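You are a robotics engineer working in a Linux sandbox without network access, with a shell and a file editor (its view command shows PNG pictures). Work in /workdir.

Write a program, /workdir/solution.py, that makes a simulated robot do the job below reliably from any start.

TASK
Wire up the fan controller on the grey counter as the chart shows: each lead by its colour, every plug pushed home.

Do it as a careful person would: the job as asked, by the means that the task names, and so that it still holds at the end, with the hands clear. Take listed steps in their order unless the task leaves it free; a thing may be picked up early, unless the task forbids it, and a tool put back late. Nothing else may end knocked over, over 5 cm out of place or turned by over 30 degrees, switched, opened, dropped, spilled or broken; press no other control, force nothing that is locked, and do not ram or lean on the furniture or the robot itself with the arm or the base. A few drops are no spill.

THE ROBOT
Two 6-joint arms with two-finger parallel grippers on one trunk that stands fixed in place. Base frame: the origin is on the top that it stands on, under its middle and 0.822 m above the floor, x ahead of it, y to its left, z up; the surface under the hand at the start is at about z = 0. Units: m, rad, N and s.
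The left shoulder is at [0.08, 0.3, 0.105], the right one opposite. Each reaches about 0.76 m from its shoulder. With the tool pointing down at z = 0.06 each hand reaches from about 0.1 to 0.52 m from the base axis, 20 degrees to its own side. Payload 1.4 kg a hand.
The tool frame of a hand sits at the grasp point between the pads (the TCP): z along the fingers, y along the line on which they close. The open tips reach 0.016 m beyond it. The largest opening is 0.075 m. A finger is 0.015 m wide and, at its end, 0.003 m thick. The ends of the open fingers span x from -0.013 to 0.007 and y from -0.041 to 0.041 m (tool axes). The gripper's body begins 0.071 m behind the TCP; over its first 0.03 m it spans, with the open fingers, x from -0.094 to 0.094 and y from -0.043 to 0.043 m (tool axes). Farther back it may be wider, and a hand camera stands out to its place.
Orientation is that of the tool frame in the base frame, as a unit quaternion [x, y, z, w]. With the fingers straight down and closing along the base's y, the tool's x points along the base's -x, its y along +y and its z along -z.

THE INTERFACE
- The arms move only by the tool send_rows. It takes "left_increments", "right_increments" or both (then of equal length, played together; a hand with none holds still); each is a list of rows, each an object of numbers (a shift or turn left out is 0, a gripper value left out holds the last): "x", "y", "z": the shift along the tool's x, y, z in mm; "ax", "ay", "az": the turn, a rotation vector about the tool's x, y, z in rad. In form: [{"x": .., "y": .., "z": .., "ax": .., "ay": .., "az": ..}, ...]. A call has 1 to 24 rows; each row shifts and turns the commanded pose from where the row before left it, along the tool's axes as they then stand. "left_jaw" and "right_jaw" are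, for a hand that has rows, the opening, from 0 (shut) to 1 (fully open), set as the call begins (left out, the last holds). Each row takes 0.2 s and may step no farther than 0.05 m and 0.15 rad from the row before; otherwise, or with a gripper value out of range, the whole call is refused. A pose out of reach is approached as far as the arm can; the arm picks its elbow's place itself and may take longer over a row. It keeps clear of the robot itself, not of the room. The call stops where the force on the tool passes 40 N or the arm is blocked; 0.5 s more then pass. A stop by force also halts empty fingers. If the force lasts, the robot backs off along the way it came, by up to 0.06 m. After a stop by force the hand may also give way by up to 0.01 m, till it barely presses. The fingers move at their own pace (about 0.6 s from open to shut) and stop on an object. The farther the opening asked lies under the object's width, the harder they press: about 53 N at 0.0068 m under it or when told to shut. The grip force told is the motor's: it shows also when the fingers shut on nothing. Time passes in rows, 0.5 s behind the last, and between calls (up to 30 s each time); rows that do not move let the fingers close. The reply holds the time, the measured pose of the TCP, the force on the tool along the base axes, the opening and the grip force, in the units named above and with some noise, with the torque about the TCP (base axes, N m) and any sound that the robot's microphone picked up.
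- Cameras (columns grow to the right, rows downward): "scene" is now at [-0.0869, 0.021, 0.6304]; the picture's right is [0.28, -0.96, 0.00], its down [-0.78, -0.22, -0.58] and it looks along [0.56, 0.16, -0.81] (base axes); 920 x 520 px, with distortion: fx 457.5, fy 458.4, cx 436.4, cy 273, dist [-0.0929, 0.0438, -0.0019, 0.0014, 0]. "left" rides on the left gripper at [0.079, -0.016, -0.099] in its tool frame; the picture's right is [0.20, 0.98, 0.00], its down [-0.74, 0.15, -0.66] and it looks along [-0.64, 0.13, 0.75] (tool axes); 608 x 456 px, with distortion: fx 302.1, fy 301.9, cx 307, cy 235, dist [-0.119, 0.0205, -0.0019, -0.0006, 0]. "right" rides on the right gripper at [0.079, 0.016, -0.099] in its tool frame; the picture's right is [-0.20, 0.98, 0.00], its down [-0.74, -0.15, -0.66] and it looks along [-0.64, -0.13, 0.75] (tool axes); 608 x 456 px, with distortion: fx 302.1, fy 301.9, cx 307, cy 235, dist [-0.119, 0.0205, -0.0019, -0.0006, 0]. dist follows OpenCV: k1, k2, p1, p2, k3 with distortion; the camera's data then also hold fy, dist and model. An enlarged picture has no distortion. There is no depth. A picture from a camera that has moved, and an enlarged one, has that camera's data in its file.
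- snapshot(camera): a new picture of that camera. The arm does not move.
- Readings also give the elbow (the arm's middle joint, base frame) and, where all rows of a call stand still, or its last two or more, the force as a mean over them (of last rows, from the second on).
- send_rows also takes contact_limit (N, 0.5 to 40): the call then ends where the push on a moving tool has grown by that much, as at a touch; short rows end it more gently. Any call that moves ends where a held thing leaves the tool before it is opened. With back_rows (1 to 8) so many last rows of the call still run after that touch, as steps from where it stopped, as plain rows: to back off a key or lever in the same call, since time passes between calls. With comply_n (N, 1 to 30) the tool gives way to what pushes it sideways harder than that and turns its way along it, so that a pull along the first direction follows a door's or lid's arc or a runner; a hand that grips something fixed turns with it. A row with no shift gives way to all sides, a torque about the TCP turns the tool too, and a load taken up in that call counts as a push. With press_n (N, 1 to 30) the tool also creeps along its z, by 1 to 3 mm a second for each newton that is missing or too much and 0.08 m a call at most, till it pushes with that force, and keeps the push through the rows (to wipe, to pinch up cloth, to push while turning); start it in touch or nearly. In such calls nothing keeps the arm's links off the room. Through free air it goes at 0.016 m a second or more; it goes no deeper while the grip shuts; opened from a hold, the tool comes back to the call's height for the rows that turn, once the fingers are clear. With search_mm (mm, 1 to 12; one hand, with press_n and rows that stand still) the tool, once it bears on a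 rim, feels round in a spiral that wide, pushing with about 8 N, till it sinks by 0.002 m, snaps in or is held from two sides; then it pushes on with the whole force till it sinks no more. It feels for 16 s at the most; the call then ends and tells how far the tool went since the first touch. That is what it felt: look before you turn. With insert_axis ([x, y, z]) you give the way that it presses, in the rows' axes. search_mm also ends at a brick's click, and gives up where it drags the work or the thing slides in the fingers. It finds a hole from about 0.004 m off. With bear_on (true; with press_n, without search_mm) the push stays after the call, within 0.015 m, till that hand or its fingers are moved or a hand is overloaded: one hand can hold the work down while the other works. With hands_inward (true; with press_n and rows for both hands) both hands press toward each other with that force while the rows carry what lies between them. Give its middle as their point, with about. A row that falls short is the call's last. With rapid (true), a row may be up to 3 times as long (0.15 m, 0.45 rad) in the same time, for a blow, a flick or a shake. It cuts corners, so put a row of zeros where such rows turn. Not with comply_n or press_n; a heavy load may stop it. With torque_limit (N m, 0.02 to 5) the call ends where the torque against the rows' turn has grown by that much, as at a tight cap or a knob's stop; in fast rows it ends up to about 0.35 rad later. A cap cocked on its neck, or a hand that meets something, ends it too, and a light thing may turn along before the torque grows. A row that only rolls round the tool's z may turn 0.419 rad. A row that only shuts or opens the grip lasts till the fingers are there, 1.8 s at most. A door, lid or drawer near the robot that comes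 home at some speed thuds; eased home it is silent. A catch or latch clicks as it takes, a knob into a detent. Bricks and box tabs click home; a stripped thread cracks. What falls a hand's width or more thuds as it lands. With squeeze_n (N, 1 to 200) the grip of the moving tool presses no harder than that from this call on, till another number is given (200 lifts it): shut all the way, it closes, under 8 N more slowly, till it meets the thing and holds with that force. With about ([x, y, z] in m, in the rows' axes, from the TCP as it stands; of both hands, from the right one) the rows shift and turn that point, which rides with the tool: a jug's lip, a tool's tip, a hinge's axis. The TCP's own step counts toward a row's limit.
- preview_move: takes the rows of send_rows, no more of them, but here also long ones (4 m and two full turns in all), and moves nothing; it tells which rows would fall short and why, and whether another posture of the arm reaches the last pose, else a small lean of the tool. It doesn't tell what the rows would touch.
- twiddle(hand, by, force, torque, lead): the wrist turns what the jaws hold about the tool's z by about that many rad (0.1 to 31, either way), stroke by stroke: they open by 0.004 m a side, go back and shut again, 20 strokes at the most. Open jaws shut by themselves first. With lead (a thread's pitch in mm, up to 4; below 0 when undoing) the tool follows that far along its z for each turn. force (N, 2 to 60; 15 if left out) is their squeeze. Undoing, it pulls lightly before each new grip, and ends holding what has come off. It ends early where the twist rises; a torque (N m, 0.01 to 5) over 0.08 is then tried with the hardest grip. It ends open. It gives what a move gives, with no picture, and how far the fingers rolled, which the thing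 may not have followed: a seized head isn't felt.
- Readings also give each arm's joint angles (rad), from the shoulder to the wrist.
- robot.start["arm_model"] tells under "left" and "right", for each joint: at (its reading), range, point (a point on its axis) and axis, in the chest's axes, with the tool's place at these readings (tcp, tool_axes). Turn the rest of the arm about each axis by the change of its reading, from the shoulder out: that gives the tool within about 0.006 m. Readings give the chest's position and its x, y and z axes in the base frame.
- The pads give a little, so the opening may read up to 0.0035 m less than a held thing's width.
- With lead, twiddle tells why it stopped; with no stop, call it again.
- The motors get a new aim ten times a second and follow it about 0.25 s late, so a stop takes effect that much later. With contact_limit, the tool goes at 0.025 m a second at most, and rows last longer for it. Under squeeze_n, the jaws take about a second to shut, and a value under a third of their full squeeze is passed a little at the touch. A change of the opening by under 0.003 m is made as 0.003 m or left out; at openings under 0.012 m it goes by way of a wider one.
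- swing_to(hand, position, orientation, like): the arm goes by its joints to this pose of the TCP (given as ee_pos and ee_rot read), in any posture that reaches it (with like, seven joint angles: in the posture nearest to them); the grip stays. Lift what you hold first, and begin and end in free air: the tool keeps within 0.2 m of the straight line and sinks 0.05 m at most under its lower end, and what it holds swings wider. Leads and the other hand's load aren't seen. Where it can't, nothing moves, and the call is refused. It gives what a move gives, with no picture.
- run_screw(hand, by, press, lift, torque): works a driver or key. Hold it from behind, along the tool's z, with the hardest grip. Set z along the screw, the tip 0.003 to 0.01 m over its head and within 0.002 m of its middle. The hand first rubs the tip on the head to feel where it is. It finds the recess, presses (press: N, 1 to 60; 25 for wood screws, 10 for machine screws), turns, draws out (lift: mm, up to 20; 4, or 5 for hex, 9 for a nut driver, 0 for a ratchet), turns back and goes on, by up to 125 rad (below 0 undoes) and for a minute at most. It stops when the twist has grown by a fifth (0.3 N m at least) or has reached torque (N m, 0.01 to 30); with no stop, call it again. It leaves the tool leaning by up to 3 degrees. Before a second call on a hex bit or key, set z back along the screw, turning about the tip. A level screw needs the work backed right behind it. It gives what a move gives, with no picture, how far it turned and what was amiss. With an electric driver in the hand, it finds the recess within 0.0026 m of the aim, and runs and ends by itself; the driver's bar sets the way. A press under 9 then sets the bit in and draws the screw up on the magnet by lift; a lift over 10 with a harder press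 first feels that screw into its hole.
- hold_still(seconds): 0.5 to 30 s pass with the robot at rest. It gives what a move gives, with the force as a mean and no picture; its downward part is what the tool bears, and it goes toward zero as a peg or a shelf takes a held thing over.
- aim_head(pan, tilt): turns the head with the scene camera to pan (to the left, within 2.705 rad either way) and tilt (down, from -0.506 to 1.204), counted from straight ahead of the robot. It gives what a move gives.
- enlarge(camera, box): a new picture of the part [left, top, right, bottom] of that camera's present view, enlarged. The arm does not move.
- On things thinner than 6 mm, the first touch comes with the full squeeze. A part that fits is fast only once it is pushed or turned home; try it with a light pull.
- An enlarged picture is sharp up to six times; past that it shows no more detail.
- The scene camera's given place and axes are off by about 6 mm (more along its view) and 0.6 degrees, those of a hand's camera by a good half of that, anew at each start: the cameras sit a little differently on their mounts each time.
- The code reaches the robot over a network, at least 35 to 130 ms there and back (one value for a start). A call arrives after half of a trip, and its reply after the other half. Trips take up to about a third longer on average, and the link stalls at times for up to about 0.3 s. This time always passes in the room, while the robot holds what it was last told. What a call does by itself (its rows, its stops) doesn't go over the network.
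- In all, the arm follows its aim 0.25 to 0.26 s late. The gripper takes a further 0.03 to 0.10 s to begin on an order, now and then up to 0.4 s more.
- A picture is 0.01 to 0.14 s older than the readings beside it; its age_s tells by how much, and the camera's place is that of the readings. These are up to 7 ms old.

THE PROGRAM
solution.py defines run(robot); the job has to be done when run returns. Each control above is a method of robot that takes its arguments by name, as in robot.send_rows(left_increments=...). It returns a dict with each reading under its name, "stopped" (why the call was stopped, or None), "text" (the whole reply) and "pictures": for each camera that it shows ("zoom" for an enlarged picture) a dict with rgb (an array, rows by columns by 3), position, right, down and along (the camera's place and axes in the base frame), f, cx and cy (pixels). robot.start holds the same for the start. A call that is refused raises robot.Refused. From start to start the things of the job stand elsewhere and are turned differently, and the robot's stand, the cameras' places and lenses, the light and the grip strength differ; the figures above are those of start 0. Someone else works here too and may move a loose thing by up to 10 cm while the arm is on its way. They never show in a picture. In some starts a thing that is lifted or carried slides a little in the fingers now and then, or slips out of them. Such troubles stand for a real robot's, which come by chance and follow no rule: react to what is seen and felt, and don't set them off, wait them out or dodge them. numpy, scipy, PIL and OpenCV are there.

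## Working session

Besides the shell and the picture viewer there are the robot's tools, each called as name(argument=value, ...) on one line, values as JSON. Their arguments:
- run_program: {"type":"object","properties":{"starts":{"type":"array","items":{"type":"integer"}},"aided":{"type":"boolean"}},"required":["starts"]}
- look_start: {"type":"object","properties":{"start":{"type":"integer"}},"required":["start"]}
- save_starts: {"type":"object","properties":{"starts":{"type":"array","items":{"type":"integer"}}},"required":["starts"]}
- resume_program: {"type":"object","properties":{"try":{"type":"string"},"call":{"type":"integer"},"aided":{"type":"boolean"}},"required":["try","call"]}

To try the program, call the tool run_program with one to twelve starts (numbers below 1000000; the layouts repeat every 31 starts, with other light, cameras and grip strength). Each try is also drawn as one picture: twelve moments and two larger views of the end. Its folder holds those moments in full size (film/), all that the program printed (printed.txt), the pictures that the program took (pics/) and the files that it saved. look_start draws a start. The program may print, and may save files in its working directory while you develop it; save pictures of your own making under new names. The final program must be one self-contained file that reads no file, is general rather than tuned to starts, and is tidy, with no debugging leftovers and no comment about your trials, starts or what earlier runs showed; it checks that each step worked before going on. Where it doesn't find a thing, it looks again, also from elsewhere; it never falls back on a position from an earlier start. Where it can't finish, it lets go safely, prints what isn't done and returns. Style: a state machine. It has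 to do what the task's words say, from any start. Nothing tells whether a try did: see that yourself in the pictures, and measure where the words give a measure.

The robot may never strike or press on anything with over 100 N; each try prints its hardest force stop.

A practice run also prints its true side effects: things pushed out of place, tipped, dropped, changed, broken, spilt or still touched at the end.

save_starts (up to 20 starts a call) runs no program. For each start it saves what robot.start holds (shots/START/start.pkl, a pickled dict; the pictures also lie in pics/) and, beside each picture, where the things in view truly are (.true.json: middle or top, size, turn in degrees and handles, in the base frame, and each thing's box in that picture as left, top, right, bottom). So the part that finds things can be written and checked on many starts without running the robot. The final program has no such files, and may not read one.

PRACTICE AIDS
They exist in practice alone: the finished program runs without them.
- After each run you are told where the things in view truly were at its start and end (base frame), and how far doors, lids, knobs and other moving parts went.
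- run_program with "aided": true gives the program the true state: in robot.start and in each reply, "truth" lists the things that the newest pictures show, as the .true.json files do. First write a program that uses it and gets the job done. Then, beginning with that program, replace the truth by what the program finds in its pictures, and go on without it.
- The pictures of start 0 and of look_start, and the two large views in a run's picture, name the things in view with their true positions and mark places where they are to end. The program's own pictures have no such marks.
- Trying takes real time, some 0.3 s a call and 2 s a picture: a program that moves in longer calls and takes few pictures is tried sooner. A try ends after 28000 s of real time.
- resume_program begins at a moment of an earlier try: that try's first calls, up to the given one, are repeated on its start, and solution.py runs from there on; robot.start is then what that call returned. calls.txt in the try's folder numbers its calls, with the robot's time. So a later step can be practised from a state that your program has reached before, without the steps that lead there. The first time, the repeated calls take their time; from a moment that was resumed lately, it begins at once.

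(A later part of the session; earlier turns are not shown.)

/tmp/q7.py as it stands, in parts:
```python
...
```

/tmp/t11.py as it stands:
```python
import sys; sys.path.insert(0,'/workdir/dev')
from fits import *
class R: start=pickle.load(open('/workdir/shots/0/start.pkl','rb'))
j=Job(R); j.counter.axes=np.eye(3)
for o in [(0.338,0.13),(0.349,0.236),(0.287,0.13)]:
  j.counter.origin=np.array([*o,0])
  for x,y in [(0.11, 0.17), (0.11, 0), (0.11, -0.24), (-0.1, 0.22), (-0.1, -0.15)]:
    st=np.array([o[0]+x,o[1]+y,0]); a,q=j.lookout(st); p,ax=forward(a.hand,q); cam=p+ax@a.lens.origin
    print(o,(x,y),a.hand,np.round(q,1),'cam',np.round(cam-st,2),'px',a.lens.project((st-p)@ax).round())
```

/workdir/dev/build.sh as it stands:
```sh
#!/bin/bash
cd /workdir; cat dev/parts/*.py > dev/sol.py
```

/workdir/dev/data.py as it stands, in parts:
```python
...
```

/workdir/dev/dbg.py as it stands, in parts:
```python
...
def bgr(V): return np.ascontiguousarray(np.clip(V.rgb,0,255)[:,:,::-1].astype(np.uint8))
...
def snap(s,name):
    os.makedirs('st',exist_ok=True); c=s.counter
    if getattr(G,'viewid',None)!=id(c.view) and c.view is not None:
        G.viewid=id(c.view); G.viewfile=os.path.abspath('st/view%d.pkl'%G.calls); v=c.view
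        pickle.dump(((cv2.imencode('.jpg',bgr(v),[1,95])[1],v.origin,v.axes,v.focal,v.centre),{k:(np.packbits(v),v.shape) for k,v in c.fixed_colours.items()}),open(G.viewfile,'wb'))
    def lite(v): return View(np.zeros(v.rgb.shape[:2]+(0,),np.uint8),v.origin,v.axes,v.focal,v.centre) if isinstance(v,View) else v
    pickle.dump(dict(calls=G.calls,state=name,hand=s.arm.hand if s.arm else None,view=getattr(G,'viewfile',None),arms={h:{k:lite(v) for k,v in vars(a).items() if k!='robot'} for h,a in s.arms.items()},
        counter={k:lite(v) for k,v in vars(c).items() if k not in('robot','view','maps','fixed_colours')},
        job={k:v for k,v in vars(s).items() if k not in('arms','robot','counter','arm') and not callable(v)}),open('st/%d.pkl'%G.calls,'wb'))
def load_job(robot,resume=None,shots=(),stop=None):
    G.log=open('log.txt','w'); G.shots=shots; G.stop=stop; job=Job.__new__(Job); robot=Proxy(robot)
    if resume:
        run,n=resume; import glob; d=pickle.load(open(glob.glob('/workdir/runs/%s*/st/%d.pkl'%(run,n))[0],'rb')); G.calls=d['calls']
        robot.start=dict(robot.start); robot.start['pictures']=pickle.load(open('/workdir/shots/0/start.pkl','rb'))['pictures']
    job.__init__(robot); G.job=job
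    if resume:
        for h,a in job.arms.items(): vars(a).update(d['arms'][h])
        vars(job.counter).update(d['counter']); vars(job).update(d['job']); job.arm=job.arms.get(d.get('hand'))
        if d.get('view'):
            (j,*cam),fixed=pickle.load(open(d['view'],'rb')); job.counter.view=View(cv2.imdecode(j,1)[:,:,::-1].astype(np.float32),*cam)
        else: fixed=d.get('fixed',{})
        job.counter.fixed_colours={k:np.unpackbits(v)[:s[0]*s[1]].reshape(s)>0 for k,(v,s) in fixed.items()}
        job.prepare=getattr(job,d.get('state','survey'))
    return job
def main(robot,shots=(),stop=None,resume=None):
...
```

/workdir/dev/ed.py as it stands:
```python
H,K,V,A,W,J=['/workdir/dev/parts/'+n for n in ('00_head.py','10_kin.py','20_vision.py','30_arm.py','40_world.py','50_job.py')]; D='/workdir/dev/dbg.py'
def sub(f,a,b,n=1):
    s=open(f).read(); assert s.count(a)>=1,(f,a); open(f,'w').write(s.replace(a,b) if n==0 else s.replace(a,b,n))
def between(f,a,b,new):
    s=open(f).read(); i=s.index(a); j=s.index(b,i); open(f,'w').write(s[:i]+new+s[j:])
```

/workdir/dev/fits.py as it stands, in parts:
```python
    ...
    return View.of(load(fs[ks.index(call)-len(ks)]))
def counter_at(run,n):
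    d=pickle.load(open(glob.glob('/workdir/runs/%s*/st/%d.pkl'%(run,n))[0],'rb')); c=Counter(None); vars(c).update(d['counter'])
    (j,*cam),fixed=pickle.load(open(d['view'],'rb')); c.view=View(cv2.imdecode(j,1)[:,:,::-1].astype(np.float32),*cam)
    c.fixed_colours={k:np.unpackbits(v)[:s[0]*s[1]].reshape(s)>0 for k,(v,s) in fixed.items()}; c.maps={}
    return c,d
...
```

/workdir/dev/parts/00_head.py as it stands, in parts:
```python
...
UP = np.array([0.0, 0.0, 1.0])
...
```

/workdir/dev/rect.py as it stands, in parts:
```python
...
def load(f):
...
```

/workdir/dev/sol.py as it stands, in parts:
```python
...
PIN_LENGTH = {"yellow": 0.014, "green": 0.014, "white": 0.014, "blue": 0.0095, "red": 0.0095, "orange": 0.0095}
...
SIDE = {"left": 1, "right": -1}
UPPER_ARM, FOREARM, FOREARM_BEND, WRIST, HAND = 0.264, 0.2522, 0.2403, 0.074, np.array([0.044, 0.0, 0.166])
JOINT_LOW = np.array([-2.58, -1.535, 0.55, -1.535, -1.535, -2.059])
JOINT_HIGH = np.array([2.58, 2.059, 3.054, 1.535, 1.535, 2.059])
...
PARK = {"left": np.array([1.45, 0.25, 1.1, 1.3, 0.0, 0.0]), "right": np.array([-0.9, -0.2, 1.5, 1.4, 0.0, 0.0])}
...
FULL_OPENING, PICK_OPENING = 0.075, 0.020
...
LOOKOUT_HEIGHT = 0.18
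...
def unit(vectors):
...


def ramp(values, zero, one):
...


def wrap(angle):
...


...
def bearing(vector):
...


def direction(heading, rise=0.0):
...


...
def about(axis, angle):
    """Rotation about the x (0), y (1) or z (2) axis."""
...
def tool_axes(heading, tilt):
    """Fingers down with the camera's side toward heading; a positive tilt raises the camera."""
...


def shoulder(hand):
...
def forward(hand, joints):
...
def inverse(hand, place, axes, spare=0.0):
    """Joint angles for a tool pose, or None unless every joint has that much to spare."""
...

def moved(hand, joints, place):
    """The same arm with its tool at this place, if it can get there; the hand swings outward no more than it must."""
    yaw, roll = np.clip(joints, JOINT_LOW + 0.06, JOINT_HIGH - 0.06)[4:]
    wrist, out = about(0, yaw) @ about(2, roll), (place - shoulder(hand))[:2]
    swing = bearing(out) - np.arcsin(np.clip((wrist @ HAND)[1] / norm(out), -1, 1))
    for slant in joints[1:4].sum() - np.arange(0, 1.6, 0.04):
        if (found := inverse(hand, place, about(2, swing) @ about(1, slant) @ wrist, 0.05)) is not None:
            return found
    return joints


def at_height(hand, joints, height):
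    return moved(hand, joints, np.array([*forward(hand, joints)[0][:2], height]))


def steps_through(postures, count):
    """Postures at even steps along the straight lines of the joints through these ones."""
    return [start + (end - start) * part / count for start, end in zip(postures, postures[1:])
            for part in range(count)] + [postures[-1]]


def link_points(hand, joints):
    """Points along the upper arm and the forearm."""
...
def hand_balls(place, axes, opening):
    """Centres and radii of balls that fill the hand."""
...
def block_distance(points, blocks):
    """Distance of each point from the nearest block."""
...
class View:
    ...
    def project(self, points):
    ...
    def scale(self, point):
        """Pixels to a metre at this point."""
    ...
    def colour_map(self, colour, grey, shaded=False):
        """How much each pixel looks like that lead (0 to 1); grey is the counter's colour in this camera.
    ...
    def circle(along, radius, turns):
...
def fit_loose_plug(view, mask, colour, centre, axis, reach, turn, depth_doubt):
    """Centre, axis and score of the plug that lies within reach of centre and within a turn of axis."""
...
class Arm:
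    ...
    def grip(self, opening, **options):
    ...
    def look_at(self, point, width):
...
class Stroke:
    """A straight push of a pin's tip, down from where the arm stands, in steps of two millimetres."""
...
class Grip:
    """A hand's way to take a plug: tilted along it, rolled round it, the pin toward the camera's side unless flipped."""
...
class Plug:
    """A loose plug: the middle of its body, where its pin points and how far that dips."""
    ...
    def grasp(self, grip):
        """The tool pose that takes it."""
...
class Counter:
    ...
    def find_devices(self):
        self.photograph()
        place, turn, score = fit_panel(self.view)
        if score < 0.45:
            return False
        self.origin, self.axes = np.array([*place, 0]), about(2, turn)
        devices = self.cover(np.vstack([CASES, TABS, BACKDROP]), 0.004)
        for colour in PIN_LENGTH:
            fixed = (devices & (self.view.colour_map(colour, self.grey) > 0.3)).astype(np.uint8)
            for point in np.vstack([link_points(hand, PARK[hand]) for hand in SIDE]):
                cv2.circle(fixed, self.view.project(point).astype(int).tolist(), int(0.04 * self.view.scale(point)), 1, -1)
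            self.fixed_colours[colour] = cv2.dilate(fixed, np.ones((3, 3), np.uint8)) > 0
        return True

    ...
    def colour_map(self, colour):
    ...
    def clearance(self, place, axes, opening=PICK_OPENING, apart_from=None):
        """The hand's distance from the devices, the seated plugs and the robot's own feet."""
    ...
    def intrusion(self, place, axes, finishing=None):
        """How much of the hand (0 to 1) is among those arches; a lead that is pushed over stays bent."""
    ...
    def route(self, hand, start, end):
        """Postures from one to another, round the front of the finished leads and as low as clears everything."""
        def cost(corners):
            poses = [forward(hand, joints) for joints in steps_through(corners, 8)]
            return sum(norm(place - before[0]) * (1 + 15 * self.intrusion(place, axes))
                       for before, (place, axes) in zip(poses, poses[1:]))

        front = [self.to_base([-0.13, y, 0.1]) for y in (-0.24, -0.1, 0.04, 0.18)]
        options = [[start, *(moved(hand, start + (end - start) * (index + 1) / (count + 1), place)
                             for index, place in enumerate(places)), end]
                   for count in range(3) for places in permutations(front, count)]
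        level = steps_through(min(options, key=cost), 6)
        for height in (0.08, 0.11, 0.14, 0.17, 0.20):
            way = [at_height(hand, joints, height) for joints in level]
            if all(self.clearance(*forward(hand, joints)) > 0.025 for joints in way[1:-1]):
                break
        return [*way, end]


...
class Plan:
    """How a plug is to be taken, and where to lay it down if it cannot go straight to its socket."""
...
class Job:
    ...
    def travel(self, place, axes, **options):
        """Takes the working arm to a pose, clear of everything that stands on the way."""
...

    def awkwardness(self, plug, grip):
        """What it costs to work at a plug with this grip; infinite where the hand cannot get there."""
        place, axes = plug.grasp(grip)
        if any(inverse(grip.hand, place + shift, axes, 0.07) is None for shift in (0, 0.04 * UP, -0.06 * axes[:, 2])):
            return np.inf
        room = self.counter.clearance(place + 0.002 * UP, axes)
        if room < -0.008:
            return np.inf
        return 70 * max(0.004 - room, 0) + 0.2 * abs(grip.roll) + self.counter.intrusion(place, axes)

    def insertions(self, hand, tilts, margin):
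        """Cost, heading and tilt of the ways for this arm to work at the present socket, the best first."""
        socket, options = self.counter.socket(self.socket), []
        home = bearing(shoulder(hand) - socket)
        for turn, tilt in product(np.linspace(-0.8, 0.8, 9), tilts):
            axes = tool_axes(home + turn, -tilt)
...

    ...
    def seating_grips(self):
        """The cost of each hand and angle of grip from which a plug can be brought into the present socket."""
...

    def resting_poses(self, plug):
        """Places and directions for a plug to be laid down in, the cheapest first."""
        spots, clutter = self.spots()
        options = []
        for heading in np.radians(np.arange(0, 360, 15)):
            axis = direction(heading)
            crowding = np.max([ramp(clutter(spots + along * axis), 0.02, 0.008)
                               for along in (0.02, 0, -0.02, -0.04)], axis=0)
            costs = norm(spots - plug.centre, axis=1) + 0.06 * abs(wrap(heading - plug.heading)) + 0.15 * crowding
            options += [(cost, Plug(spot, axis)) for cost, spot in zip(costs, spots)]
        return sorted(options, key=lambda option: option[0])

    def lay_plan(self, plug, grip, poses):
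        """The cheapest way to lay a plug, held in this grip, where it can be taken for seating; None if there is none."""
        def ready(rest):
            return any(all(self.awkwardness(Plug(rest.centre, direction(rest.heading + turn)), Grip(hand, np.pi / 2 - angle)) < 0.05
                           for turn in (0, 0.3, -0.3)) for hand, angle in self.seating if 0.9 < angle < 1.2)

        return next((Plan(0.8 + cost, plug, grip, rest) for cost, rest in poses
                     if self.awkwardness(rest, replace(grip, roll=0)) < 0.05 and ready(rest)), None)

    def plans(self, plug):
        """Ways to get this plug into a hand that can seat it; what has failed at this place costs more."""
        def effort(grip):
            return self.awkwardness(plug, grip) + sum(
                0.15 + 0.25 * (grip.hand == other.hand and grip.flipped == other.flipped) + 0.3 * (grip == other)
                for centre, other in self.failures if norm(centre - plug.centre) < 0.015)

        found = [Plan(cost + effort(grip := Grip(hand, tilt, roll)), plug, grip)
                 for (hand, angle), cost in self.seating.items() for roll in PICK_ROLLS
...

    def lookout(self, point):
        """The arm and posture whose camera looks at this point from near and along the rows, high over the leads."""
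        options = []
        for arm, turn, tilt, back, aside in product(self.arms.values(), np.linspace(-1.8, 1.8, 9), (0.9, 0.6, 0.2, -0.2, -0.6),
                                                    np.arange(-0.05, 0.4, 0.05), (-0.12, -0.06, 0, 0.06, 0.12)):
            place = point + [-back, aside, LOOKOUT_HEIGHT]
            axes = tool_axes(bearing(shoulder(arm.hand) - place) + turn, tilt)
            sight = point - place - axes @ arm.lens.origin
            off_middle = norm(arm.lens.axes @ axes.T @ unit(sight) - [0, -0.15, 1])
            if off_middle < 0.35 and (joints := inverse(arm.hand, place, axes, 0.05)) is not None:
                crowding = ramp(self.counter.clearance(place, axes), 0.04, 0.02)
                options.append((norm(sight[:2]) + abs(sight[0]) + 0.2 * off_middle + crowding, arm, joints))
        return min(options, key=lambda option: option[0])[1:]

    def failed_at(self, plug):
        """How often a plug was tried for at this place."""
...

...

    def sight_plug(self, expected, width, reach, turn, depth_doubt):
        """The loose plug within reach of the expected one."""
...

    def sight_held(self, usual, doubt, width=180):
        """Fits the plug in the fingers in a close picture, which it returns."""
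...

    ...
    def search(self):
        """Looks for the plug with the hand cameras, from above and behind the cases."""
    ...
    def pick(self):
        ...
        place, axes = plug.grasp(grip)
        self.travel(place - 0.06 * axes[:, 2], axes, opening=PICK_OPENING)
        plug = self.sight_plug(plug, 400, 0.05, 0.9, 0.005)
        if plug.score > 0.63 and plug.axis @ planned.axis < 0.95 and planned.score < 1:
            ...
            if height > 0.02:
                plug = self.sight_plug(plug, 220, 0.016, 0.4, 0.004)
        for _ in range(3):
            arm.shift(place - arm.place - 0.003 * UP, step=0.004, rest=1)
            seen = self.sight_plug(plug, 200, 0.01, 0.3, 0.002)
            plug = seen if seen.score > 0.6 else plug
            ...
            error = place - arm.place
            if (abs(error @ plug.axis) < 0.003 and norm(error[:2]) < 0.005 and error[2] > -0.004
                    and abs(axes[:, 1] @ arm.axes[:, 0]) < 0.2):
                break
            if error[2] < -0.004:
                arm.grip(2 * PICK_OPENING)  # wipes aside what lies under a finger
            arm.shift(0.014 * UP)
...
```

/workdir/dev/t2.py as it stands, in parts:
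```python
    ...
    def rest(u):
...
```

View /workdir/view/m0.png

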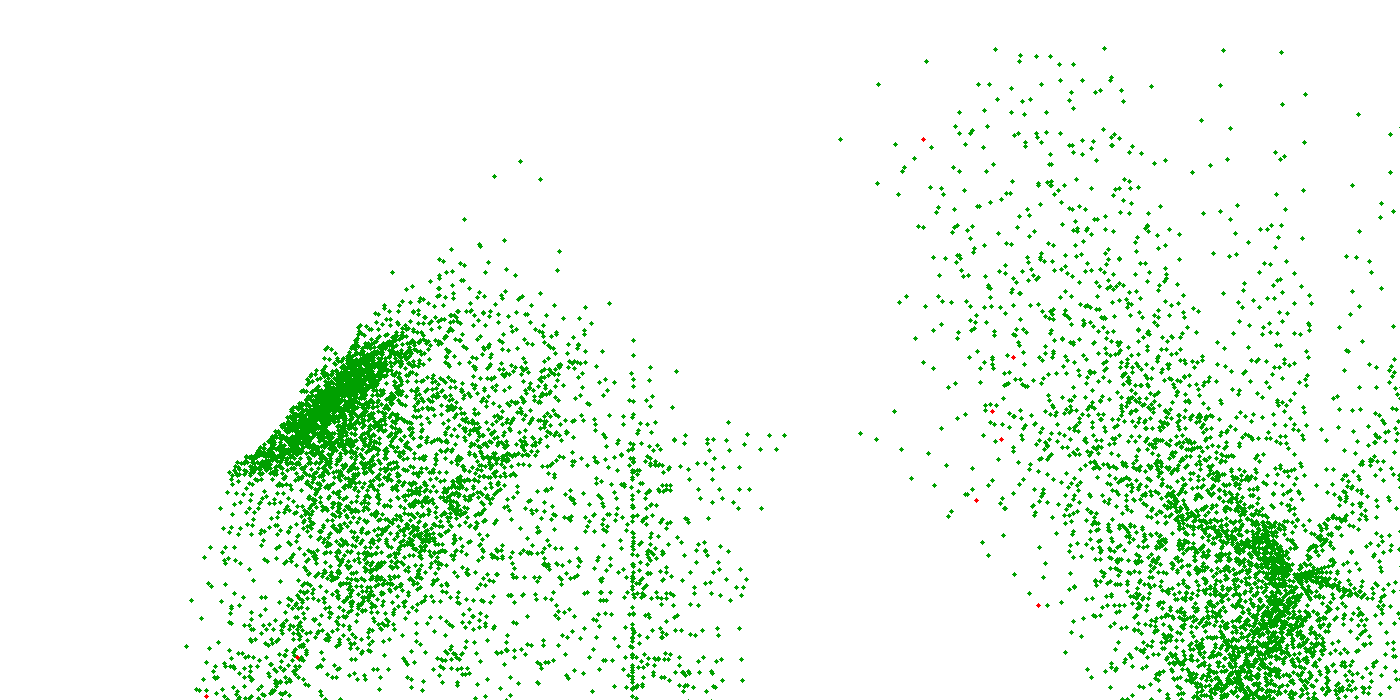

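```bash
cd /workdir && cat > /tmp/q5.py <<'E'
import sys; sys.path.insert(0,'/workdir/dev')
from fits import *
R=pickle.load(open('runs/042_start0/probe.pkl','rb'))
rows=[]
for p,ax,q,room,t in R+[(np.array([.0996,.1274,.045]),tool_axes(np.radians(-32),0.4),inverse('left',np.array([.0996,.1274,.045]),tool_axes(np.radians(-32),0.4)),0,'body row 99')]:
    c,r=hand_balls(p,ax,0.02); w=p-ax@HAND
    bad='body' in t; m=re.search(r'row (\d+)',t)
    rows.append((bad,*[(block_distance(c,ROBOT_FEET[k:k+1])-r).min()*1000 for k in (0,2,4)],norm((w-shoulder('left'))[:2])*1000,norm(w[:2])*1000,*(p[:2]*1000),np.degrees(bearing(ax[:,0])),np.degrees(np.arcsin(ax[2,0])),int(m[1]) if m else 0,*q))
rows=np.array(rows); np.set_printoptions(precision=1,suppress=True,linewidth=200,threshold=100000)
b=rows[rows[:,0]>0]; print(len(b)); print(b[np.argsort(-b[:,1])][:45,1:].round(1))
g=rows[rows[:,0]==0]; print(g[np.argsort(g[:,1])][:14,1:]); print(g[np.argsort(g[:,3])][:8,1:])
E
python /tmp/q5.py
```

```text
19
[[  30.4   14.1   31.5  157.   150.   160.6  186.9   19.9   32.4   12.    -1.7   -0.1    2.6    0.9   -0.5    1. ]
 [  28.8   24.7   43.8  140.   166.8   92.9  150.7  -11.7   10.2   13.    -1.8   -0.4    2.7    0.9   -0.2    1.5]
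 [  26.3   13.1  316.3  134.5  430.7   62.9  429.1   -1.4   -2.3   13.     1.8   -0.5    2.6    1.    -0.    -1.3]
 [  23.5   24.7  313.5  135.3  434.5   89.1  451.4   18.9    4.5   13.     1.8   -0.5    2.6    1.     0.1   -1.7]
 [  19.    11.1   59.   127.3  178.9  100.7  169.    -5.9    9.8   13.    -1.8   -0.5    2.7    1.    -0.2    1.4]
 [  18.    41.6   38.5  127.   183.4   99.6  127.4  -32.    22.9   99.    -2.    -0.6    2.7    1.    -0.4    1.7]
 [  16.8    8.8   51.5  132.5  211.7  106.2  176.5   17.6  -17.4   13.    -1.2   -0.5    2.6    1.1    0.3    1.7]
 [  15.6   -1.8  305.6  151.   424.2  103.4  414.2   -4.    34.8   12.     2.2   -0.1    2.7    1.     0.5   -0.8]
 [  13.6   -6.8  283.1  146.3  447.5  125.2  394.7  -31.8   19.3   12.     1.7   -0.3    2.6    1.     0.3   -0.9]
 [  11.3    0.4   44.9  142.4  166.8  156.4  208.2   26.4   26.6   13.    -1.6   -0.3    2.7    1.    -0.4    1. ]
 [  11.2    4.5   68.6  120.7  193.2  187.   192.2    6.1   28.1   13.    -1.5   -0.5    2.8    0.8   -0.5    1.6]
 [   9.5   10.8   57.3  126.5  180.1   61.2  166.4  -18.4   -2.2   13.    -1.8   -0.5    2.6    1.     0.     1.6]
 [   2.     1.3   69.9  111.9  195.1   87.1  180.4  -12.4   -2.    12.    -1.7   -0.6    2.7    1.1    0.     1.7]
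 [  -0.6   -2.3  293.9  188.6  486.7  117.   401.5  -43.5   30.7   13.     1.7    0.     2.5    1.1    0.3   -0.6]
 [  -1.2   19.8  274.   145.1  449.5   74.4  434.6  -42.5   -9.7   13.     1.6   -0.5    2.6    0.9   -0.1   -0.8]
 [  -2.3   38.3  165.6  128.9  308.6  154.7  326.4  108.1   12.6   13.    -0.4   -0.4    2.7    1.    -0.2    0.9]
 [  -4.3   28.8  286.6  169.   465.   193.1  461.1 -144.5  -28.9   12.     0.9   -0.5    2.7    0.5    0.2    0.3]
 [  -4.4    7.7   63.5  125.9  193.8  172.4  227.1   29.4   22.6   13.    -1.4   -0.4    2.7    1.    -0.4    1.2]
 [  -6.6   35.7  283.4  138.1  434.3  175.   418.6 -164.7  -25.8   12.     0.9   -0.6    2.7    0.7    0.3    0.6]]
[[  -7.9   16.8  278.7  144.1  421.2  123.2  384.2  177.     4.2    0.     0.6   -0.4    2.6    1.    -0.     0.7]
 [  -7.8   93.9  180.8  205.3  425.5  206.1  301.8 -149.5    7.5    0.     0.2   -0.1    2.4    1.     0.    -0.4]
 [  -6.5   35.3  284.4  212.   516.8   88.6  444.6  -76.9    8.8    0.     1.5   -0.1    2.4    1.     0.    -0.3]
 [  -5.1   82.   210.9  205.6  377.2  240.   276.1  165.3   -6.7    0.    -0.1   -0.2    2.4    0.8    0.     0.1]
 [  -4.6   67.3  230.3  195.9  417.6  255.3  332.3 -174.6  -15.5    0.     0.2   -0.3    2.5    0.7    0.     0.1]
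 [  -4.    62.   136.7  213.5  278.8  228.9  161.4  140.6  -16.5    0.    -0.7   -0.2    2.5    0.6    0.     0. ]
 [  -3.7   43.   104.8  219.3  264.3  148.5  184.6  152.8   12.5    0.    -0.8   -0.     2.4    1.     0.1   -0.3]
 [  -2.2   64.5  145.8  171.6  293.7  181.3  270.   112.     7.5    0.    -0.6   -0.3    2.5    1.    -0.1    0.6]
 [  -2.    31.1   53.1  121.8  222.1  150.3  207.1 -155.8  -28.3    0.    -1.1   -0.6    2.7    1.    -0.5   -1.5]
 [  -2.    32.5  281.8  216.9  521.7  145.3  418.8  -80.2   15.8    0.     1.2    0.     2.4    1.     0.1   -0.5]
 [  -1.1   42.9   10.2  142.8  163.8   66.9  133.9  136.   -26.7    0.    -1.7   -0.6    2.7    0.7   -0.4   -0.9]
 [  -0.5   47.4  213.9  128.9  410.8  215.   286.1  -60.4   22.6    0.     0.6   -0.4    2.7    0.9    0.4   -1.4]
 [  -0.4   51.3  288.2  207.8  500.1  198.3  480.5 -118.8  -21.5    0.     0.9   -0.3    2.5    0.5   -0.1   -0.2]
 [  -0.2   34.6   96.9  129.6  275.9  155.6  204.9   65.1  -21.2    0.    -0.6   -0.6    2.6    1.     0.4    1.3]]
[[ 113.8   95.3   -7.   238.4  134.9  132.8   64.   165.4  -20.6    0.    -1.3   -0.1    2.3    0.7   -0.3   -1. ]
 [ 303.1  266.6   -6.8  433.   191.7  190.  -141.   159.3  -30.8    0.    -1.4    0.6    1.5    0.7   -0.4   -0.9]
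 [ 218.8  206.7   -6.1  345.4  204.2  149.   -49.1 -147.3    7.4    0.    -1.1    0.4    1.9    0.9    0.1   -1.7]
 [ 301.5  276.3   -4.3  430.9  237.6  155.3  -99.1  177.     5.3    0.    -1.2    0.7    1.4    1.1    0.1   -1.1]
 [  38.3   82.6   -3.   237.1  142.3  127.7   84.3   70.3  -10.3    0.    -1.3   -0.1    2.3    0.7    0.1    0.6]
 [ 165.2  134.8   -1.3  340.1  122.4  110.5  -75.1   80.3  -28.5    0.    -1.4    0.2    2.     0.4    0.2    0.3]
 [ 213.8  184.7   -0.8  360.5  233.   114.1   -8.6  176.1   28.8    0.    -1.1    0.6    1.7    1.1    0.4   -0.9]
 [ 255.9  243.8   -0.4  390.4  151.3  162.9  -64.9   27.9   -0.5    0.    -1.4    0.5    1.6    1.     0.     1.3]]
```

```bash
cd /workdir && python - <<'E'
import sys; sys.path.insert(0,'dev')
from ed import *
between(K,'def moved(hand, joints, place):','def steps_through','''def moved(hand, joints, place):
    """The same arm with its tool at this place, or None; the hand swings outward no more than it must."""
    yaw, roll = np.clip(joints, JOINT_LOW + 0.06, JOINT_HIGH - 0.06)[4:]
    wrist, out = about(0, yaw) @ about(2, roll), (place - shoulder(hand))[:2]
    swing = bearing(out) - np.arcsin(np.clip((wrist @ HAND)[1] / norm(out), -1, 1))
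    postures = (inverse(hand, place, about(2, swing) @ about(1, slant) @ wrist, 0.05)
                for slant in joints[1:4].sum() - np.arange(0, 1.6, 0.04))
    return next((posture for posture in postures if posture is not None), None)


def at_height(hand, joints, height):
    """The same arm with its tool straight above or below, as near to that height as it gets."""
    x, y, z = forward(hand, joints)[0]
    postures = (moved(hand, joints, np.array([x, y, level])) for level in np.linspace(height, z, 8))
    return next((posture for posture in postures if posture is not None), joints)


''')
sub(W,'''        level = steps_through(min(options, key=cost), 6)''','''        level = steps_through(min((way for way in options if all(joints is not None for joints in way)), key=cost), 6)''')
E
sh dev/build.sh; python /tmp/q7.py | head -3; cat /tmp/t10.py; python /tmp/t10.py
```

```text
22
[[ 0.1   0.24  0.13 20.63  0.55 -0.83  2.26  1.47 -0.35 -1.91]
 [ 0.1   0.24  0.13 11.46 -2.17 -0.72  2.29  1.48 -0.31  1.22]
import sys; sys.path.insert(0,'/workdir/dev')
from fits import *
import time
print(forward('left',PARK['left'])[0])
class R: start=pickle.load(open('/workdir/shots/0/start.pkl','rb'))
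j=Job(R); c=j.counter
for o in ((.338,.13),(.349,.236),(.32,.225),(.287,.13),(.349,.123),(.33,.19)):
    c.origin=np.array([*o,0]); c.axes=np.eye(3); c.seated={}; out=[]
    for col,*ends in WIRING:
        for s,e in (ends,ends[::-1]):
            j.colour,j.socket,j.other_end=col,s,e; t=time.time(); g=j.seating_grips()
            out.append(s[:3]+s.split()[1][:2]+':'+'/'.join(h[0]+''.join(str(int(np.degrees(a)+.1)//10) for hh,a in g if hh==h) for h in SIDE if any(hh==h for hh,a in g))); c.seated[s]=col
    print(o,' '.join(out),round(time.time()-t,2))
[0.11 0.68 0.24]
(0.338, 0.13) conPO:l34567/r34567 batPO:r34567 conFA:l34567 bloFA:l34567 conAL:l34567 buzAL:l34567 conME:l34567 hubME:l34567 conPI:l34567 hubPI:l34567 batLI:r34567 griLI:r34567 0.42
(0.349, 0.236) conPO:l34567/r34567 batPO:l34567 conFA:l34567 bloFA:l34567 conAL:l34567 buzAL:l34567 conME:l34567 hubME:l34567 conPI:l34567 hubPI:l34567 batLI:r34567 griLI:r34567 0.23
(0.32, 0.225) conPO:l34567/r34567 batPO:l34567/r34567 conFA:l34567 bloFA:l34567 conAL:l34567 buzAL:l34567 conME:l34567 hubME:l34567 conPI:l34567 hubPI:l34567 batLI:r34567 griLI:r34567 0.28
(0.287, 0.13) conPO:l34567/r34567 batPO:l3456/r34567 conFA:l34567 bloFA:l34567 conAL:l34567 buzAL:l34567 conME:l34567 hubME:l34567 conPI:l34567 hubPI:l34567 batLI:r34567 griLI:r34567 0.57
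(0.349, 0.123) conPO:l34567/r34567 batPO:r34567 conFA:l34567 bloFA:l34567 conAL:l34567 buzAL:l34567 conME:l34567 hubME:l34567 conPI:l34567 hubPI:l34567 batLI:r34567 griLI:r34567 0.39
(0.33, 0.19) conPO:l34567/r34567 batPO:l34567/r34567 conFA:l34567 bloFA:l34567 conAL:l34567 buzAL:l34567 conME:l34567 hubME:l34567 conPI:l34567 hubPI:l34567 batLI:r34567 griLI:r34567 0.33
```

```bash
cd /workdir && cat >> dev/fits.py <<'E'
def job_at(run,n):
    class R: start=pickle.load(open('/workdir/shots/0/start.pkl','rb'))
    j=Job(R); j.counter,d=counter_at(run,n); vars(j).update(d['job'])
    for h,a in j.arms.items(): vars(a).update(d['arms'][h])
    j.arm=j.arms.get(d['hand']); return j
def pd(p): return '%.2f %s t%d r%d f%d %s'%(p.cost,p.grip.hand,np.degrees(p.grip.tilt),np.degrees(p.grip.roll),p.grip.flipped,(list((p.rest.centre[:2]*1000).round().astype(int).tolist()),int(np.degrees(p.rest.heading))) if p.rest else '')
E
cat > /tmp/q8.py <<'E'
import sys; sys.path.insert(0,'/workdir/dev')
from fits import *
import time
for n in map(int,sys.argv[2:]):
    j=job_at(sys.argv[1],n); j.failures=[]; p=j.plan.plug; t=time.time(); j.seating=j.seating_grips()
    print(n,j.socket,(p.centre*1000).round(),int(np.degrees(p.heading)),int(np.degrees(p.dip)),{(h[0],int(np.degrees(a))):round(float(c),2) for (h,a),c in j.seating.items()})
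    print('   ',[pd(q) for q in sorted(j.plans(p),key=lambda q:q.cost)[:5]],round(time.time()-t,1))
E
python /tmp/q8.py 040 20 109 289 308 441 474 576
```

```text
20 controller POWER [238.  50.   6.] -92 0 {('l', 35): 0.2, ('l', 46): 0.26, ('l', 57): 0.32, ('l', 66): 0.36, ('l', 76): 0.41, ('r', 35): 0.2, ('r', 46): 0.26, ('r', 57): 0.32, ('r', 66): 0.36, ('r', 76): 0.41}
    ['0.90 left t0 r0 f1 ([175, 75], -120)', '0.90 right t0 r0 f0 ([175, 75], -120)'] 1.5Traceback (most recent call last):
  File "/tmp/q8.py", line 5, in <module>
    j=job_at(sys.argv[1],n); j.failures=[]; p=j.plan.plug; t=time.time(); j.seating=j.seating_grips()
  File "/workdir/dev/fits.py", line 28, in job_at
    j=Job(R); j.counter,d=counter_at(run,n); vars(j).update(d['job'])
                          ~~~~~~~~~~^^^^^^^
  File "/workdir/dev/fits.py", line 20, in counter_at
    d=pickle.load(open(glob.glob('/workdir/runs/%s*/st/%d.pkl'%(run,n))[0],'rb')); c=Counter(None); vars(c).update(d['counter'])
AttributeError: Can't get attribute 'Robot' on <module '__main__' from '/tmp/q8.py'>
```

```bash
cd /workdir && python - <<'E'
import sys; sys.path.insert(0,'dev')
from ed import *
sub(D,"job={k:v for k,v in vars(s).items() if k not in('arms','robot','counter','arm') and not callable(v)})","job={k:v for k,v in vars(s).items() if k not in('arms','robot','counter','arm','stroke') and not callable(v)},stroke=s.stroke and {k:v for k,v in vars(s.stroke).items() if k!='arm'})")
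sub(D,"job.arm=job.arms.get(d.get('hand'))\n","job.arm=job.arms.get(d.get('hand'))\n        if d.get('stroke'): job.stroke=Stroke.__new__(Stroke); vars(job.stroke).update(d['stroke'],arm=job.arm)\n")
sub('/workdir/dev/fits.py',"d=pickle.load(open(glob.glob('/workdir/runs/%s*/st/%d.pkl'%(run,n))[0],'rb')); c=","d=Un(open(glob.glob('/workdir/runs/%s*/st/%d.pkl'%(run,n))[0],'rb')).load(); c=")
sub('/workdir/dev/fits.py',"def counter_at","class Un(pickle.Unpickler):\n    def find_class(s,m,n): return type(n,(),{}) if m in('__main__','dbg') else super().find_class(m,n)\ndef counter_at")
E
cat > /tmp/q9.py <<'E'
import sys; sys.path.insert(0,'/workdir/dev')
from fits import *
j=job_at('040',20); p=j.plan.plug
for t in (0,7,14,24,33):
    g=Grip('right',np.radians(t)); pl,ax=p.grasp(g)
    print(t,j.awkwardness(p,g),[inverse('right',pl+s,ax,-1) for s in (0,0.04*UP,-0.06*ax[:,2])])
E
python /tmp/q9.py; python /tmp/q8.py 040 109 289 308 441 474 576
```

```text
0 0.0 [array([ 1.15,  0.71,  1.29,  1.14, -0.  , -0.37]), array([ 1.15,  0.69,  1.17,  1.29, -0.  , -0.37]), array([ 1.15,  0.69,  1.09,  1.36, -0.  , -0.37])]
7 inf [array([ 1.17,  0.85,  1.08,  1.33,  0.04, -0.35]), array([ 1.17,  0.84,  0.94,  1.48,  0.04, -0.35]), array([ 1.17,  0.9 ,  0.76,  1.6 ,  0.04, -0.35])]
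14 inf [array([ 1.18,  1.01,  0.82,  1.54,  0.08, -0.33]), array([ 1.18,  1.03,  0.62,  1.72,  0.08, -0.33]), None]
24 inf [None, None, None]
33 inf [None, None, None]
109 battery POWER [230.  18.   9.] -174 0 {('r', 35): 0.2, ('r', 46): 0.26, ('r', 57): 0.32, ('r', 66): 0.36, ('r', 76): 0.41}
    ['0.87 left t0 r0 f0 ([200, 0], 150)', '0.87 right t0 r0 f0 ([200, 0], 150)', '0.87 right t14 r0 f1 ([200, 0], 150)', '0.95 left t0 r0 f1 ([150, -100], -165)', '1.28 right t13 r-14 f0 '] 0.8
289 controller ALARM [ 409. -106.    6.] 82 0 {('l', 35): 0.2, ('l', 46): 0.26, ('l', 57): 0.32, ('l', 66): 0.36, ('l', 76): 0.41}
    ['1.04 right t-29 r0 f1 ([275, 0], 14)', '1.19 right t29 r0 f0 ([225, 150], 14)', '1.21 left t-14 r-14 f0 ([250, 75], 45)'] 2.4
308 controller ALARM [269.  11.   6.] 58 0 {('l', 35): 0.2, ('l', 46): 0.26, ('l', 57): 0.32, ('l', 66): 0.36, ('l', 76): 0.41}
    ['0.37 left t32 r-14 f0 ', '0.41 left t23 r-14 f0 ', '0.44 left t13 r0 f0 ', '0.46 left t13 r-14 f0 '] 1.0
441 buzzer ALARM [363. -34.   0.] -67 30 {('l', 35): 0.2, ('l', 46): 0.26, ('l', 57): 0.32, ('l', 66): 0.36, ('l', 76): 0.41}
    ['1.18 left t0 r14 f1 ([250, 175], -90)', '1.18 right t29 r0 f1 ([125, 125], -14)', '1.20 right t-29 r14 f0 ([250, 175], -90)'] 1.9
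474 buzzer ALARM [126. 124.   2.] -47 0 {('l', 35): 0.2, ('l', 46): 0.26, ('l', 57): 0.32, ('l', 66): 0.36, ('l', 76): 0.41}
    ['0.84 left t0 r0 f1 ([125, 125], -14)', '0.84 right t0 r0 f0 ([125, 125], -14)'] 1.1
576 controller MEAT [215. -56.   6.] 92 0 {('l', 35): 0.2, ('l', 46): 0.26, ('l', 57): 0.32, ('l', 66): 0.36, ('l', 76): 0.41, ('r', 35): 0.35, ('r', 46): 0.41, ('r', 57): 0.47, ('r', 66): 0.52}
    ['0.85 left t0 r0 f0 ([200, -75], 119)', '0.85 right t0 r0 f1 ([200, -75], 119)'] 1.5
```

```bash
cd /workdir && python - <<'E'
import sys; sys.path.insert(0,'dev')
from ed import *
between(J,'    def awkwardness(self, plug, grip):','    def insertions(self','''    def awkwardness(self, plug, grip):
        """What it costs to work at a plug with this grip; infinite where the hand cannot get there."""
        place, axes = plug.grasp(grip)
        for shift in (-0.05 * axes[:, 2], 0.04 * UP, 0):
            if (joints := inverse(grip.hand, place + shift, axes, 0.07)) is None:
                return np.inf
        room = self.counter.clearance(place + 0.002 * UP, axes)
        if room < -0.008:
            return np.inf
        folded = ramp(joints[2], 2.45, 2.65)
        return 70 * max(0.004 - room, 0) + 2.4 * abs(grip.roll) + 0.8 * folded + self.counter.intrusion(place, axes)

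''')
between(J,'    def resting_poses(self, plug):','    def plans(self, plug):','''    def resting_poses(self, plug):
        """Cost and pose of the ways for a plug to lie, the cheapest first, and how far its cable will turn it back."""
        spots, clutter = self.spots()
        trailing = spots - plug.centre + 0.07 * direction(plug.heading)
        haul = norm(spots - plug.centre, axis=1) + 0.2 * ramp(norm(trailing, axis=1), 0.07, 0)
        options = []
        for heading in np.radians(np.arange(0, 360, 15)):
            axis, strains = direction(heading), wrap(bearing(trailing.T) - heading)
            crowding = np.max([ramp(clutter(spots + along * axis), 0.02, 0.008)
                               for along in (0.02, 0, -0.02, -0.04)], axis=0)
            costs = haul + 0.08 * abs(strains) + 0.03 * abs(wrap(heading - plug.heading)) + 0.15 * crowding
            options += [(cost, Plug(spot, axis), 0.6 * strain) for cost, spot, strain in zip(costs, spots, strains)]
        return sorted(options, key=lambda option: option[0])

    def ready(self, plug):
        """Whether a hand can easily take a plug that lies like this and seat it."""
        return any(self.awkwardness(plug, Grip(hand, np.pi / 2 - angle)) < 0.05 for hand, angle in list(self.seating)[::-1])

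    def lay_plan(self, plug, grip, poses):
        """The cheapest way to lay a plug, held in this grip, where it can be taken for seating; None if there is none."""
        for share in (1, 0):
            for cost, rest, spring in poses:
                turns = np.linspace(min(share * spring, 0) - 0.3, max(share * spring, 0) + 0.3, 4)
                if self.awkwardness(rest, replace(grip, roll=0)) < 0.05 and all(
                        self.ready(Plug(rest.centre, direction(rest.heading + turn))) for turn in turns):
                    return Plan(1.1 - 0.3 * share + cost, plug, grip, rest)
        return None

''')
between(J,'    def sight_plug(self','    def sight_held(self','''    def sight_plug(self, expected, width, *ranges):
        """The loose plug that is expected; it is sought within these ranges of place, heading and depth in turn."""
        view = self.arm.look_at(expected.centre, width)
        mask, found = view.colour_map(self.colour, self.arm.grey, True), []
        for reach, turn, depth in ranges:
            found.append(Plug(*fit_loose_plug(view, mask, self.colour, expected.centre, expected.axis, reach, turn, depth)))
            if found[-1].score > 0.82:
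                break
        return max(found, key=lambda plug: plug.score)

''')
sub(J,'self.sight_plug(plug, 400, 0.05, 0.9, 0.005)','self.sight_plug(plug, 400, (0.024, 0.6, 0.005), (0.06, np.pi, 0.01))')
sub(J,'self.sight_plug(plug, 220, 0.016, 0.4, 0.004)','self.sight_plug(plug, 220, (0.012, 0.3, 0.004), (0.025, 0.6, 0.01))')
sub(J,'self.sight_plug(plug, 200, 0.01, 0.3, 0.002)','self.sight_plug(plug, 200, (0.01, 0.3, 0.002), (0.016, 0.5, 0.006))')
sub(J,'''            if (abs(error @ plug.axis) < 0.003 and norm(error[:2]) < 0.005 and error[2] > -0.004
                    and abs(axes[:, 1] @ arm.axes[:, 0]) < 0.2):
                break
            if error[2] < -0.004:
''','''            down = error[2] > -0.004 - 0.012 * abs(grip.roll)
            if down and abs(error @ plug.axis) < 0.003 and norm(error[:2]) < 0.005 and abs(axes[:, 1] @ arm.axes[:, 0]) < 0.2:
                break
            if not down:
''')
sub(J,'self.travel(place - 0.06 * axes[:, 2], axes, opening=PICK_OPENING)','self.travel(place - 0.05 * axes[:, 2], axes, opening=PICK_OPENING)')
sub(W,'int(0.04 * self.view.scale(point))','int(0.06 * self.view.scale(point))')
between(J,'    def lookout(self, point):','    def failed_at(self, plug):','''    def lookout(self, point):
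        """The arm and posture whose camera looks at this point from near and along the rows, high over the leads."""
        options = []
        for arm, turn, tilt, back, aside in product(self.arms.values(), np.linspace(-1.8, 1.8, 9), np.linspace(-0.6, 0.9, 5),
                                                    np.arange(-0.1, 0.4, 0.05), np.linspace(-0.12, 0.12, 5)):
            place = point + [-back, aside, LOOKOUT_HEIGHT]
            axes = tool_axes(bearing(shoulder(arm.hand) - place) + turn, tilt)
            if (joints := inverse(arm.hand, place, axes, 0.05)) is not None:
                sight = point - place - axes @ arm.lens.origin
                off_middle = norm(arm.lens.axes @ axes.T @ unit(sight) - [0, -0.15, 1])
                crowding = ramp(self.counter.clearance(place, axes), 0.04, 0.02) + ramp(joints[2], 2.3, 2.6)
                options.append((norm(sight[:2]) + abs(sight[0]) + max(off_middle, 0.2) + crowding, arm, joints))
        return min(options, key=lambda option: option[0])[1:]

''')
E
sh dev/build.sh; python /tmp/t11.py;  python /tmp/q8.py 040 20 109 289 308 441 474 576 | cut -c1-220 | sed 's/{.*//'
python - <<'E'
import sys; sys.path.insert(0,'/workdir/dev')
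from fits import *
c,d=counter_at('040',474); im=bgr(c.view); m=np.zeros(im.shape[:2],np.uint8)
for point in np.vstack([link_points(hand, PARK[hand]) for hand in SIDE]): cv2.circle(m,c.view.project(point).astype(int).tolist(),int(0.06*c.view.scale(point)),1,-1)
im[m>0,0]=255; cv2.imwrite('view/m0.png',cv2.resize(im,None,fx=0.6,fy=0.6))
E
```

```text
(0.338, 0.13) (0.11, 0.17) left [ 0.4  0.3  1.5  1.5  0.5 -1.4] cam [-0.03 -0.01  0.31] px [240. 174.]
(0.338, 0.13) (0.11, 0) left [-0.7  0.3  1.4  1.5 -0.5  1.4] cam [-0.05  0.08  0.31] px [353. 230.]
(0.338, 0.13) (0.11, -0.24) right [ 0.7  0.3  1.4  1.5  0.5 -1.4] cam [-0.05 -0.08  0.31] px [258. 227.]
(0.338, 0.13) (-0.1, 0.22) left [-0.  -0.3  1.9  1.5 -0.2 -0.9] cam [-0.05 -0.14  0.26] px [348. 105.]
(0.338, 0.13) (-0.1, -0.15) right [ 0.6  0.2  1.5  1.5 -0.5  1.4] cam [-0.    0.02  0.31] px [325. 195.]
(0.349, 0.236) (0.11, 0.17) left [ 0.6  0.4  1.4  1.5  0.5 -1.4] cam [-0.03 -0.01  0.31] px [248. 161.]
(0.349, 0.236) (0.11, 0) left [ 0.2  0.3  1.4  1.5  0.5 -1.4] cam [-0.03 -0.02  0.31] px [238. 183.]
(0.349, 0.236) (0.11, -0.24) right [ 0.5  0.5  1.   1.5 -0.1 -0.4] cam [-0.12 -0.19  0.26] px [352. 159.]
(0.349, 0.236) (-0.1, 0.22) left [ 0.1  0.1  1.7  1.5 -0.5  1.3] cam [0.03 0.01 0.31] px [243. 168.]
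(0.349, 0.236) (-0.1, -0.15) left [-0.4  0.1  1.7  1.5  0.5 -1.3] cam [ 0.   -0.02  0.31] px [288. 194.]
(0.287, 0.13) (0.11, 0.17) left [-0.4  0.2  1.5  1.5 -0.5  1.4] cam [-0.01  0.02  0.31] px [288. 194.]
(0.287, 0.13) (0.11, 0) left [ 0.   0.3  1.4  1.5  0.5 -1.4] cam [0.01 0.04 0.31] px [293. 132.]
(0.287, 0.13) (0.11, -0.24) right [ 0.   0.3  1.4  1.5 -0.5  1.4] cam [ 0.01 -0.04  0.31] px [323. 132.]
(0.287, 0.13) (-0.1, 0.22) left [-0.  -0.4  1.9  1.5 -0.2 -0.9] cam [-0.   -0.14  0.26] px [403.  78.]
(0.287, 0.13) (-0.1, -0.15) right [ 0.7  0.1  1.6  1.5 -0.5  1.4] cam [-0.    0.02  0.31] px [325. 195.]
20 controller POWER [238.  50.   6.] -92 0 
    ['0.89 left t0 r0 f1 ([175, 50], -135)', '0.89 right t0 r0 f0 ([175, 50], -135)'] 1.3
109 battery POWER [230.  18.   9.] -174 0 
    ['0.86 left t0 r0 f0 ([200, 50], 165)', '0.86 right t0 r0 f0 ([200, 50], 165)', '0.87 left t0 r0 f1 ([200, 0], 180)', '0.88 right t14 r0 f1 ([200, 50], 150)', '1.83 right t13 r-14 f0 '] 0.6
289 controller ALARM [ 409. -106.    6.] 82 0 
    ['1.08 right t-29 r0 f1 ([225, 50], 105)', '1.10 right t29 r0 f0 ([200, 50], 119)', '1.21 left t-29 r0 f0 ([225, 50], 105)'] 1.7
308 controller ALARM [269.  11.   6.] 58 0 
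    ['0.44 left t13 r0 f0 ', '0.92 left t32 r-14 f0 ', '0.96 left t23 r-14 f0 ', '1.01 left t13 r-14 f0 '] 0.9
441 buzzer ALARM [363. -34.   0.] -67 30 
    ['1.14 right t29 r0 f1 ([175, 100], 165)', '1.29 right t-29 r0 f0 ([175, -25], -135)', '1.71 left t0 r14 f1 ([175, -25], -165)'] 1.3
474 buzzer ALARM [126. 124.   2.] -47 0 
    ['1.31 left t0 r0 f1 ([200, 150], 45)', '1.34 right t0 r0 f0 ([175, 75], -135)'] 4.5
576 controller MEAT [215. -56.   6.] 92 0 
    ['0.90 left t0 r0 f0 ([175, 25], 105)', '0.90 right t0 r0 f1 ([175, 25], 105)'] 1.4
```

View /workdir/view/m0.png

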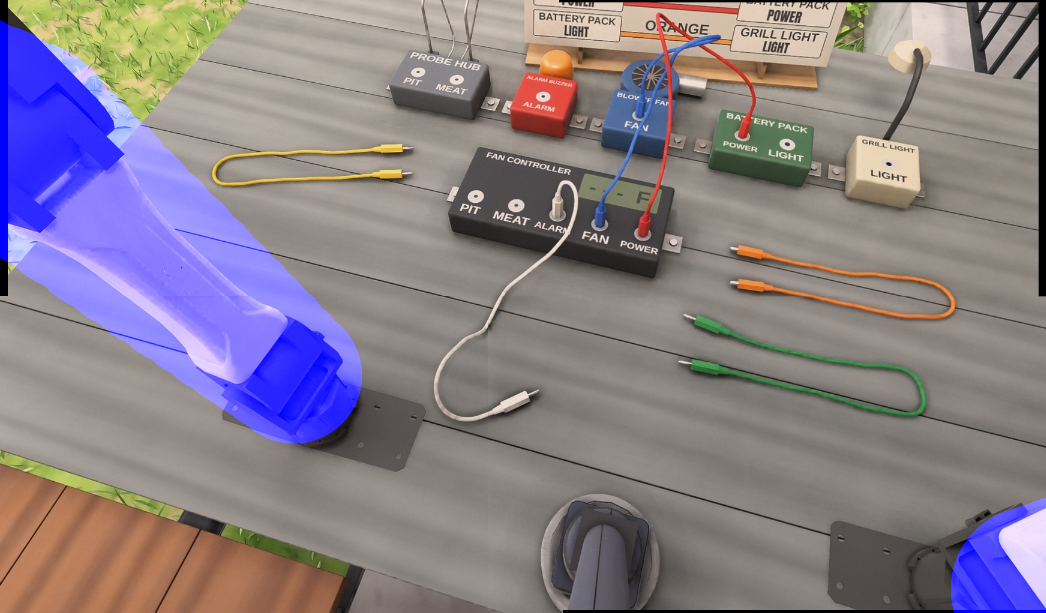

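```bash
cd /workdir && python - <<'E'
import sys; sys.path.insert(0,'dev')
from ed import *
between(W,'        for colour in PIN_LENGTH:\n            fixed =','        return True\n\n    def cover','''        for colour in PIN_LENGTH:
            fixed = (devices & (self.view.colour_map(colour, self.grey) > 0.3)).astype(np.uint8)
            for hand, radius in (("left", 0.04), ("right", 0.06)) if colour == "white" else ():
                for point in link_points(hand, PARK[hand]):
                    cv2.circle(fixed, self.view.project(point).astype(int).tolist(), int(radius * self.view.scale(point)), 1, -1)
            self.fixed_colours[colour] = cv2.dilate(fixed, np.ones((3, 3), np.uint8)) > 0
''')
E
sh dev/build.sh; cat > solution.py <<'E'
import sys; sys.path.insert(0,'/workdir/dev')
import dbg
def run(robot): dbg.main(robot,shots=('release',),stop=lambda j,n:sum(j.attempts.values())>=40 and n=='survey')
E
```

```text
(no output)
```

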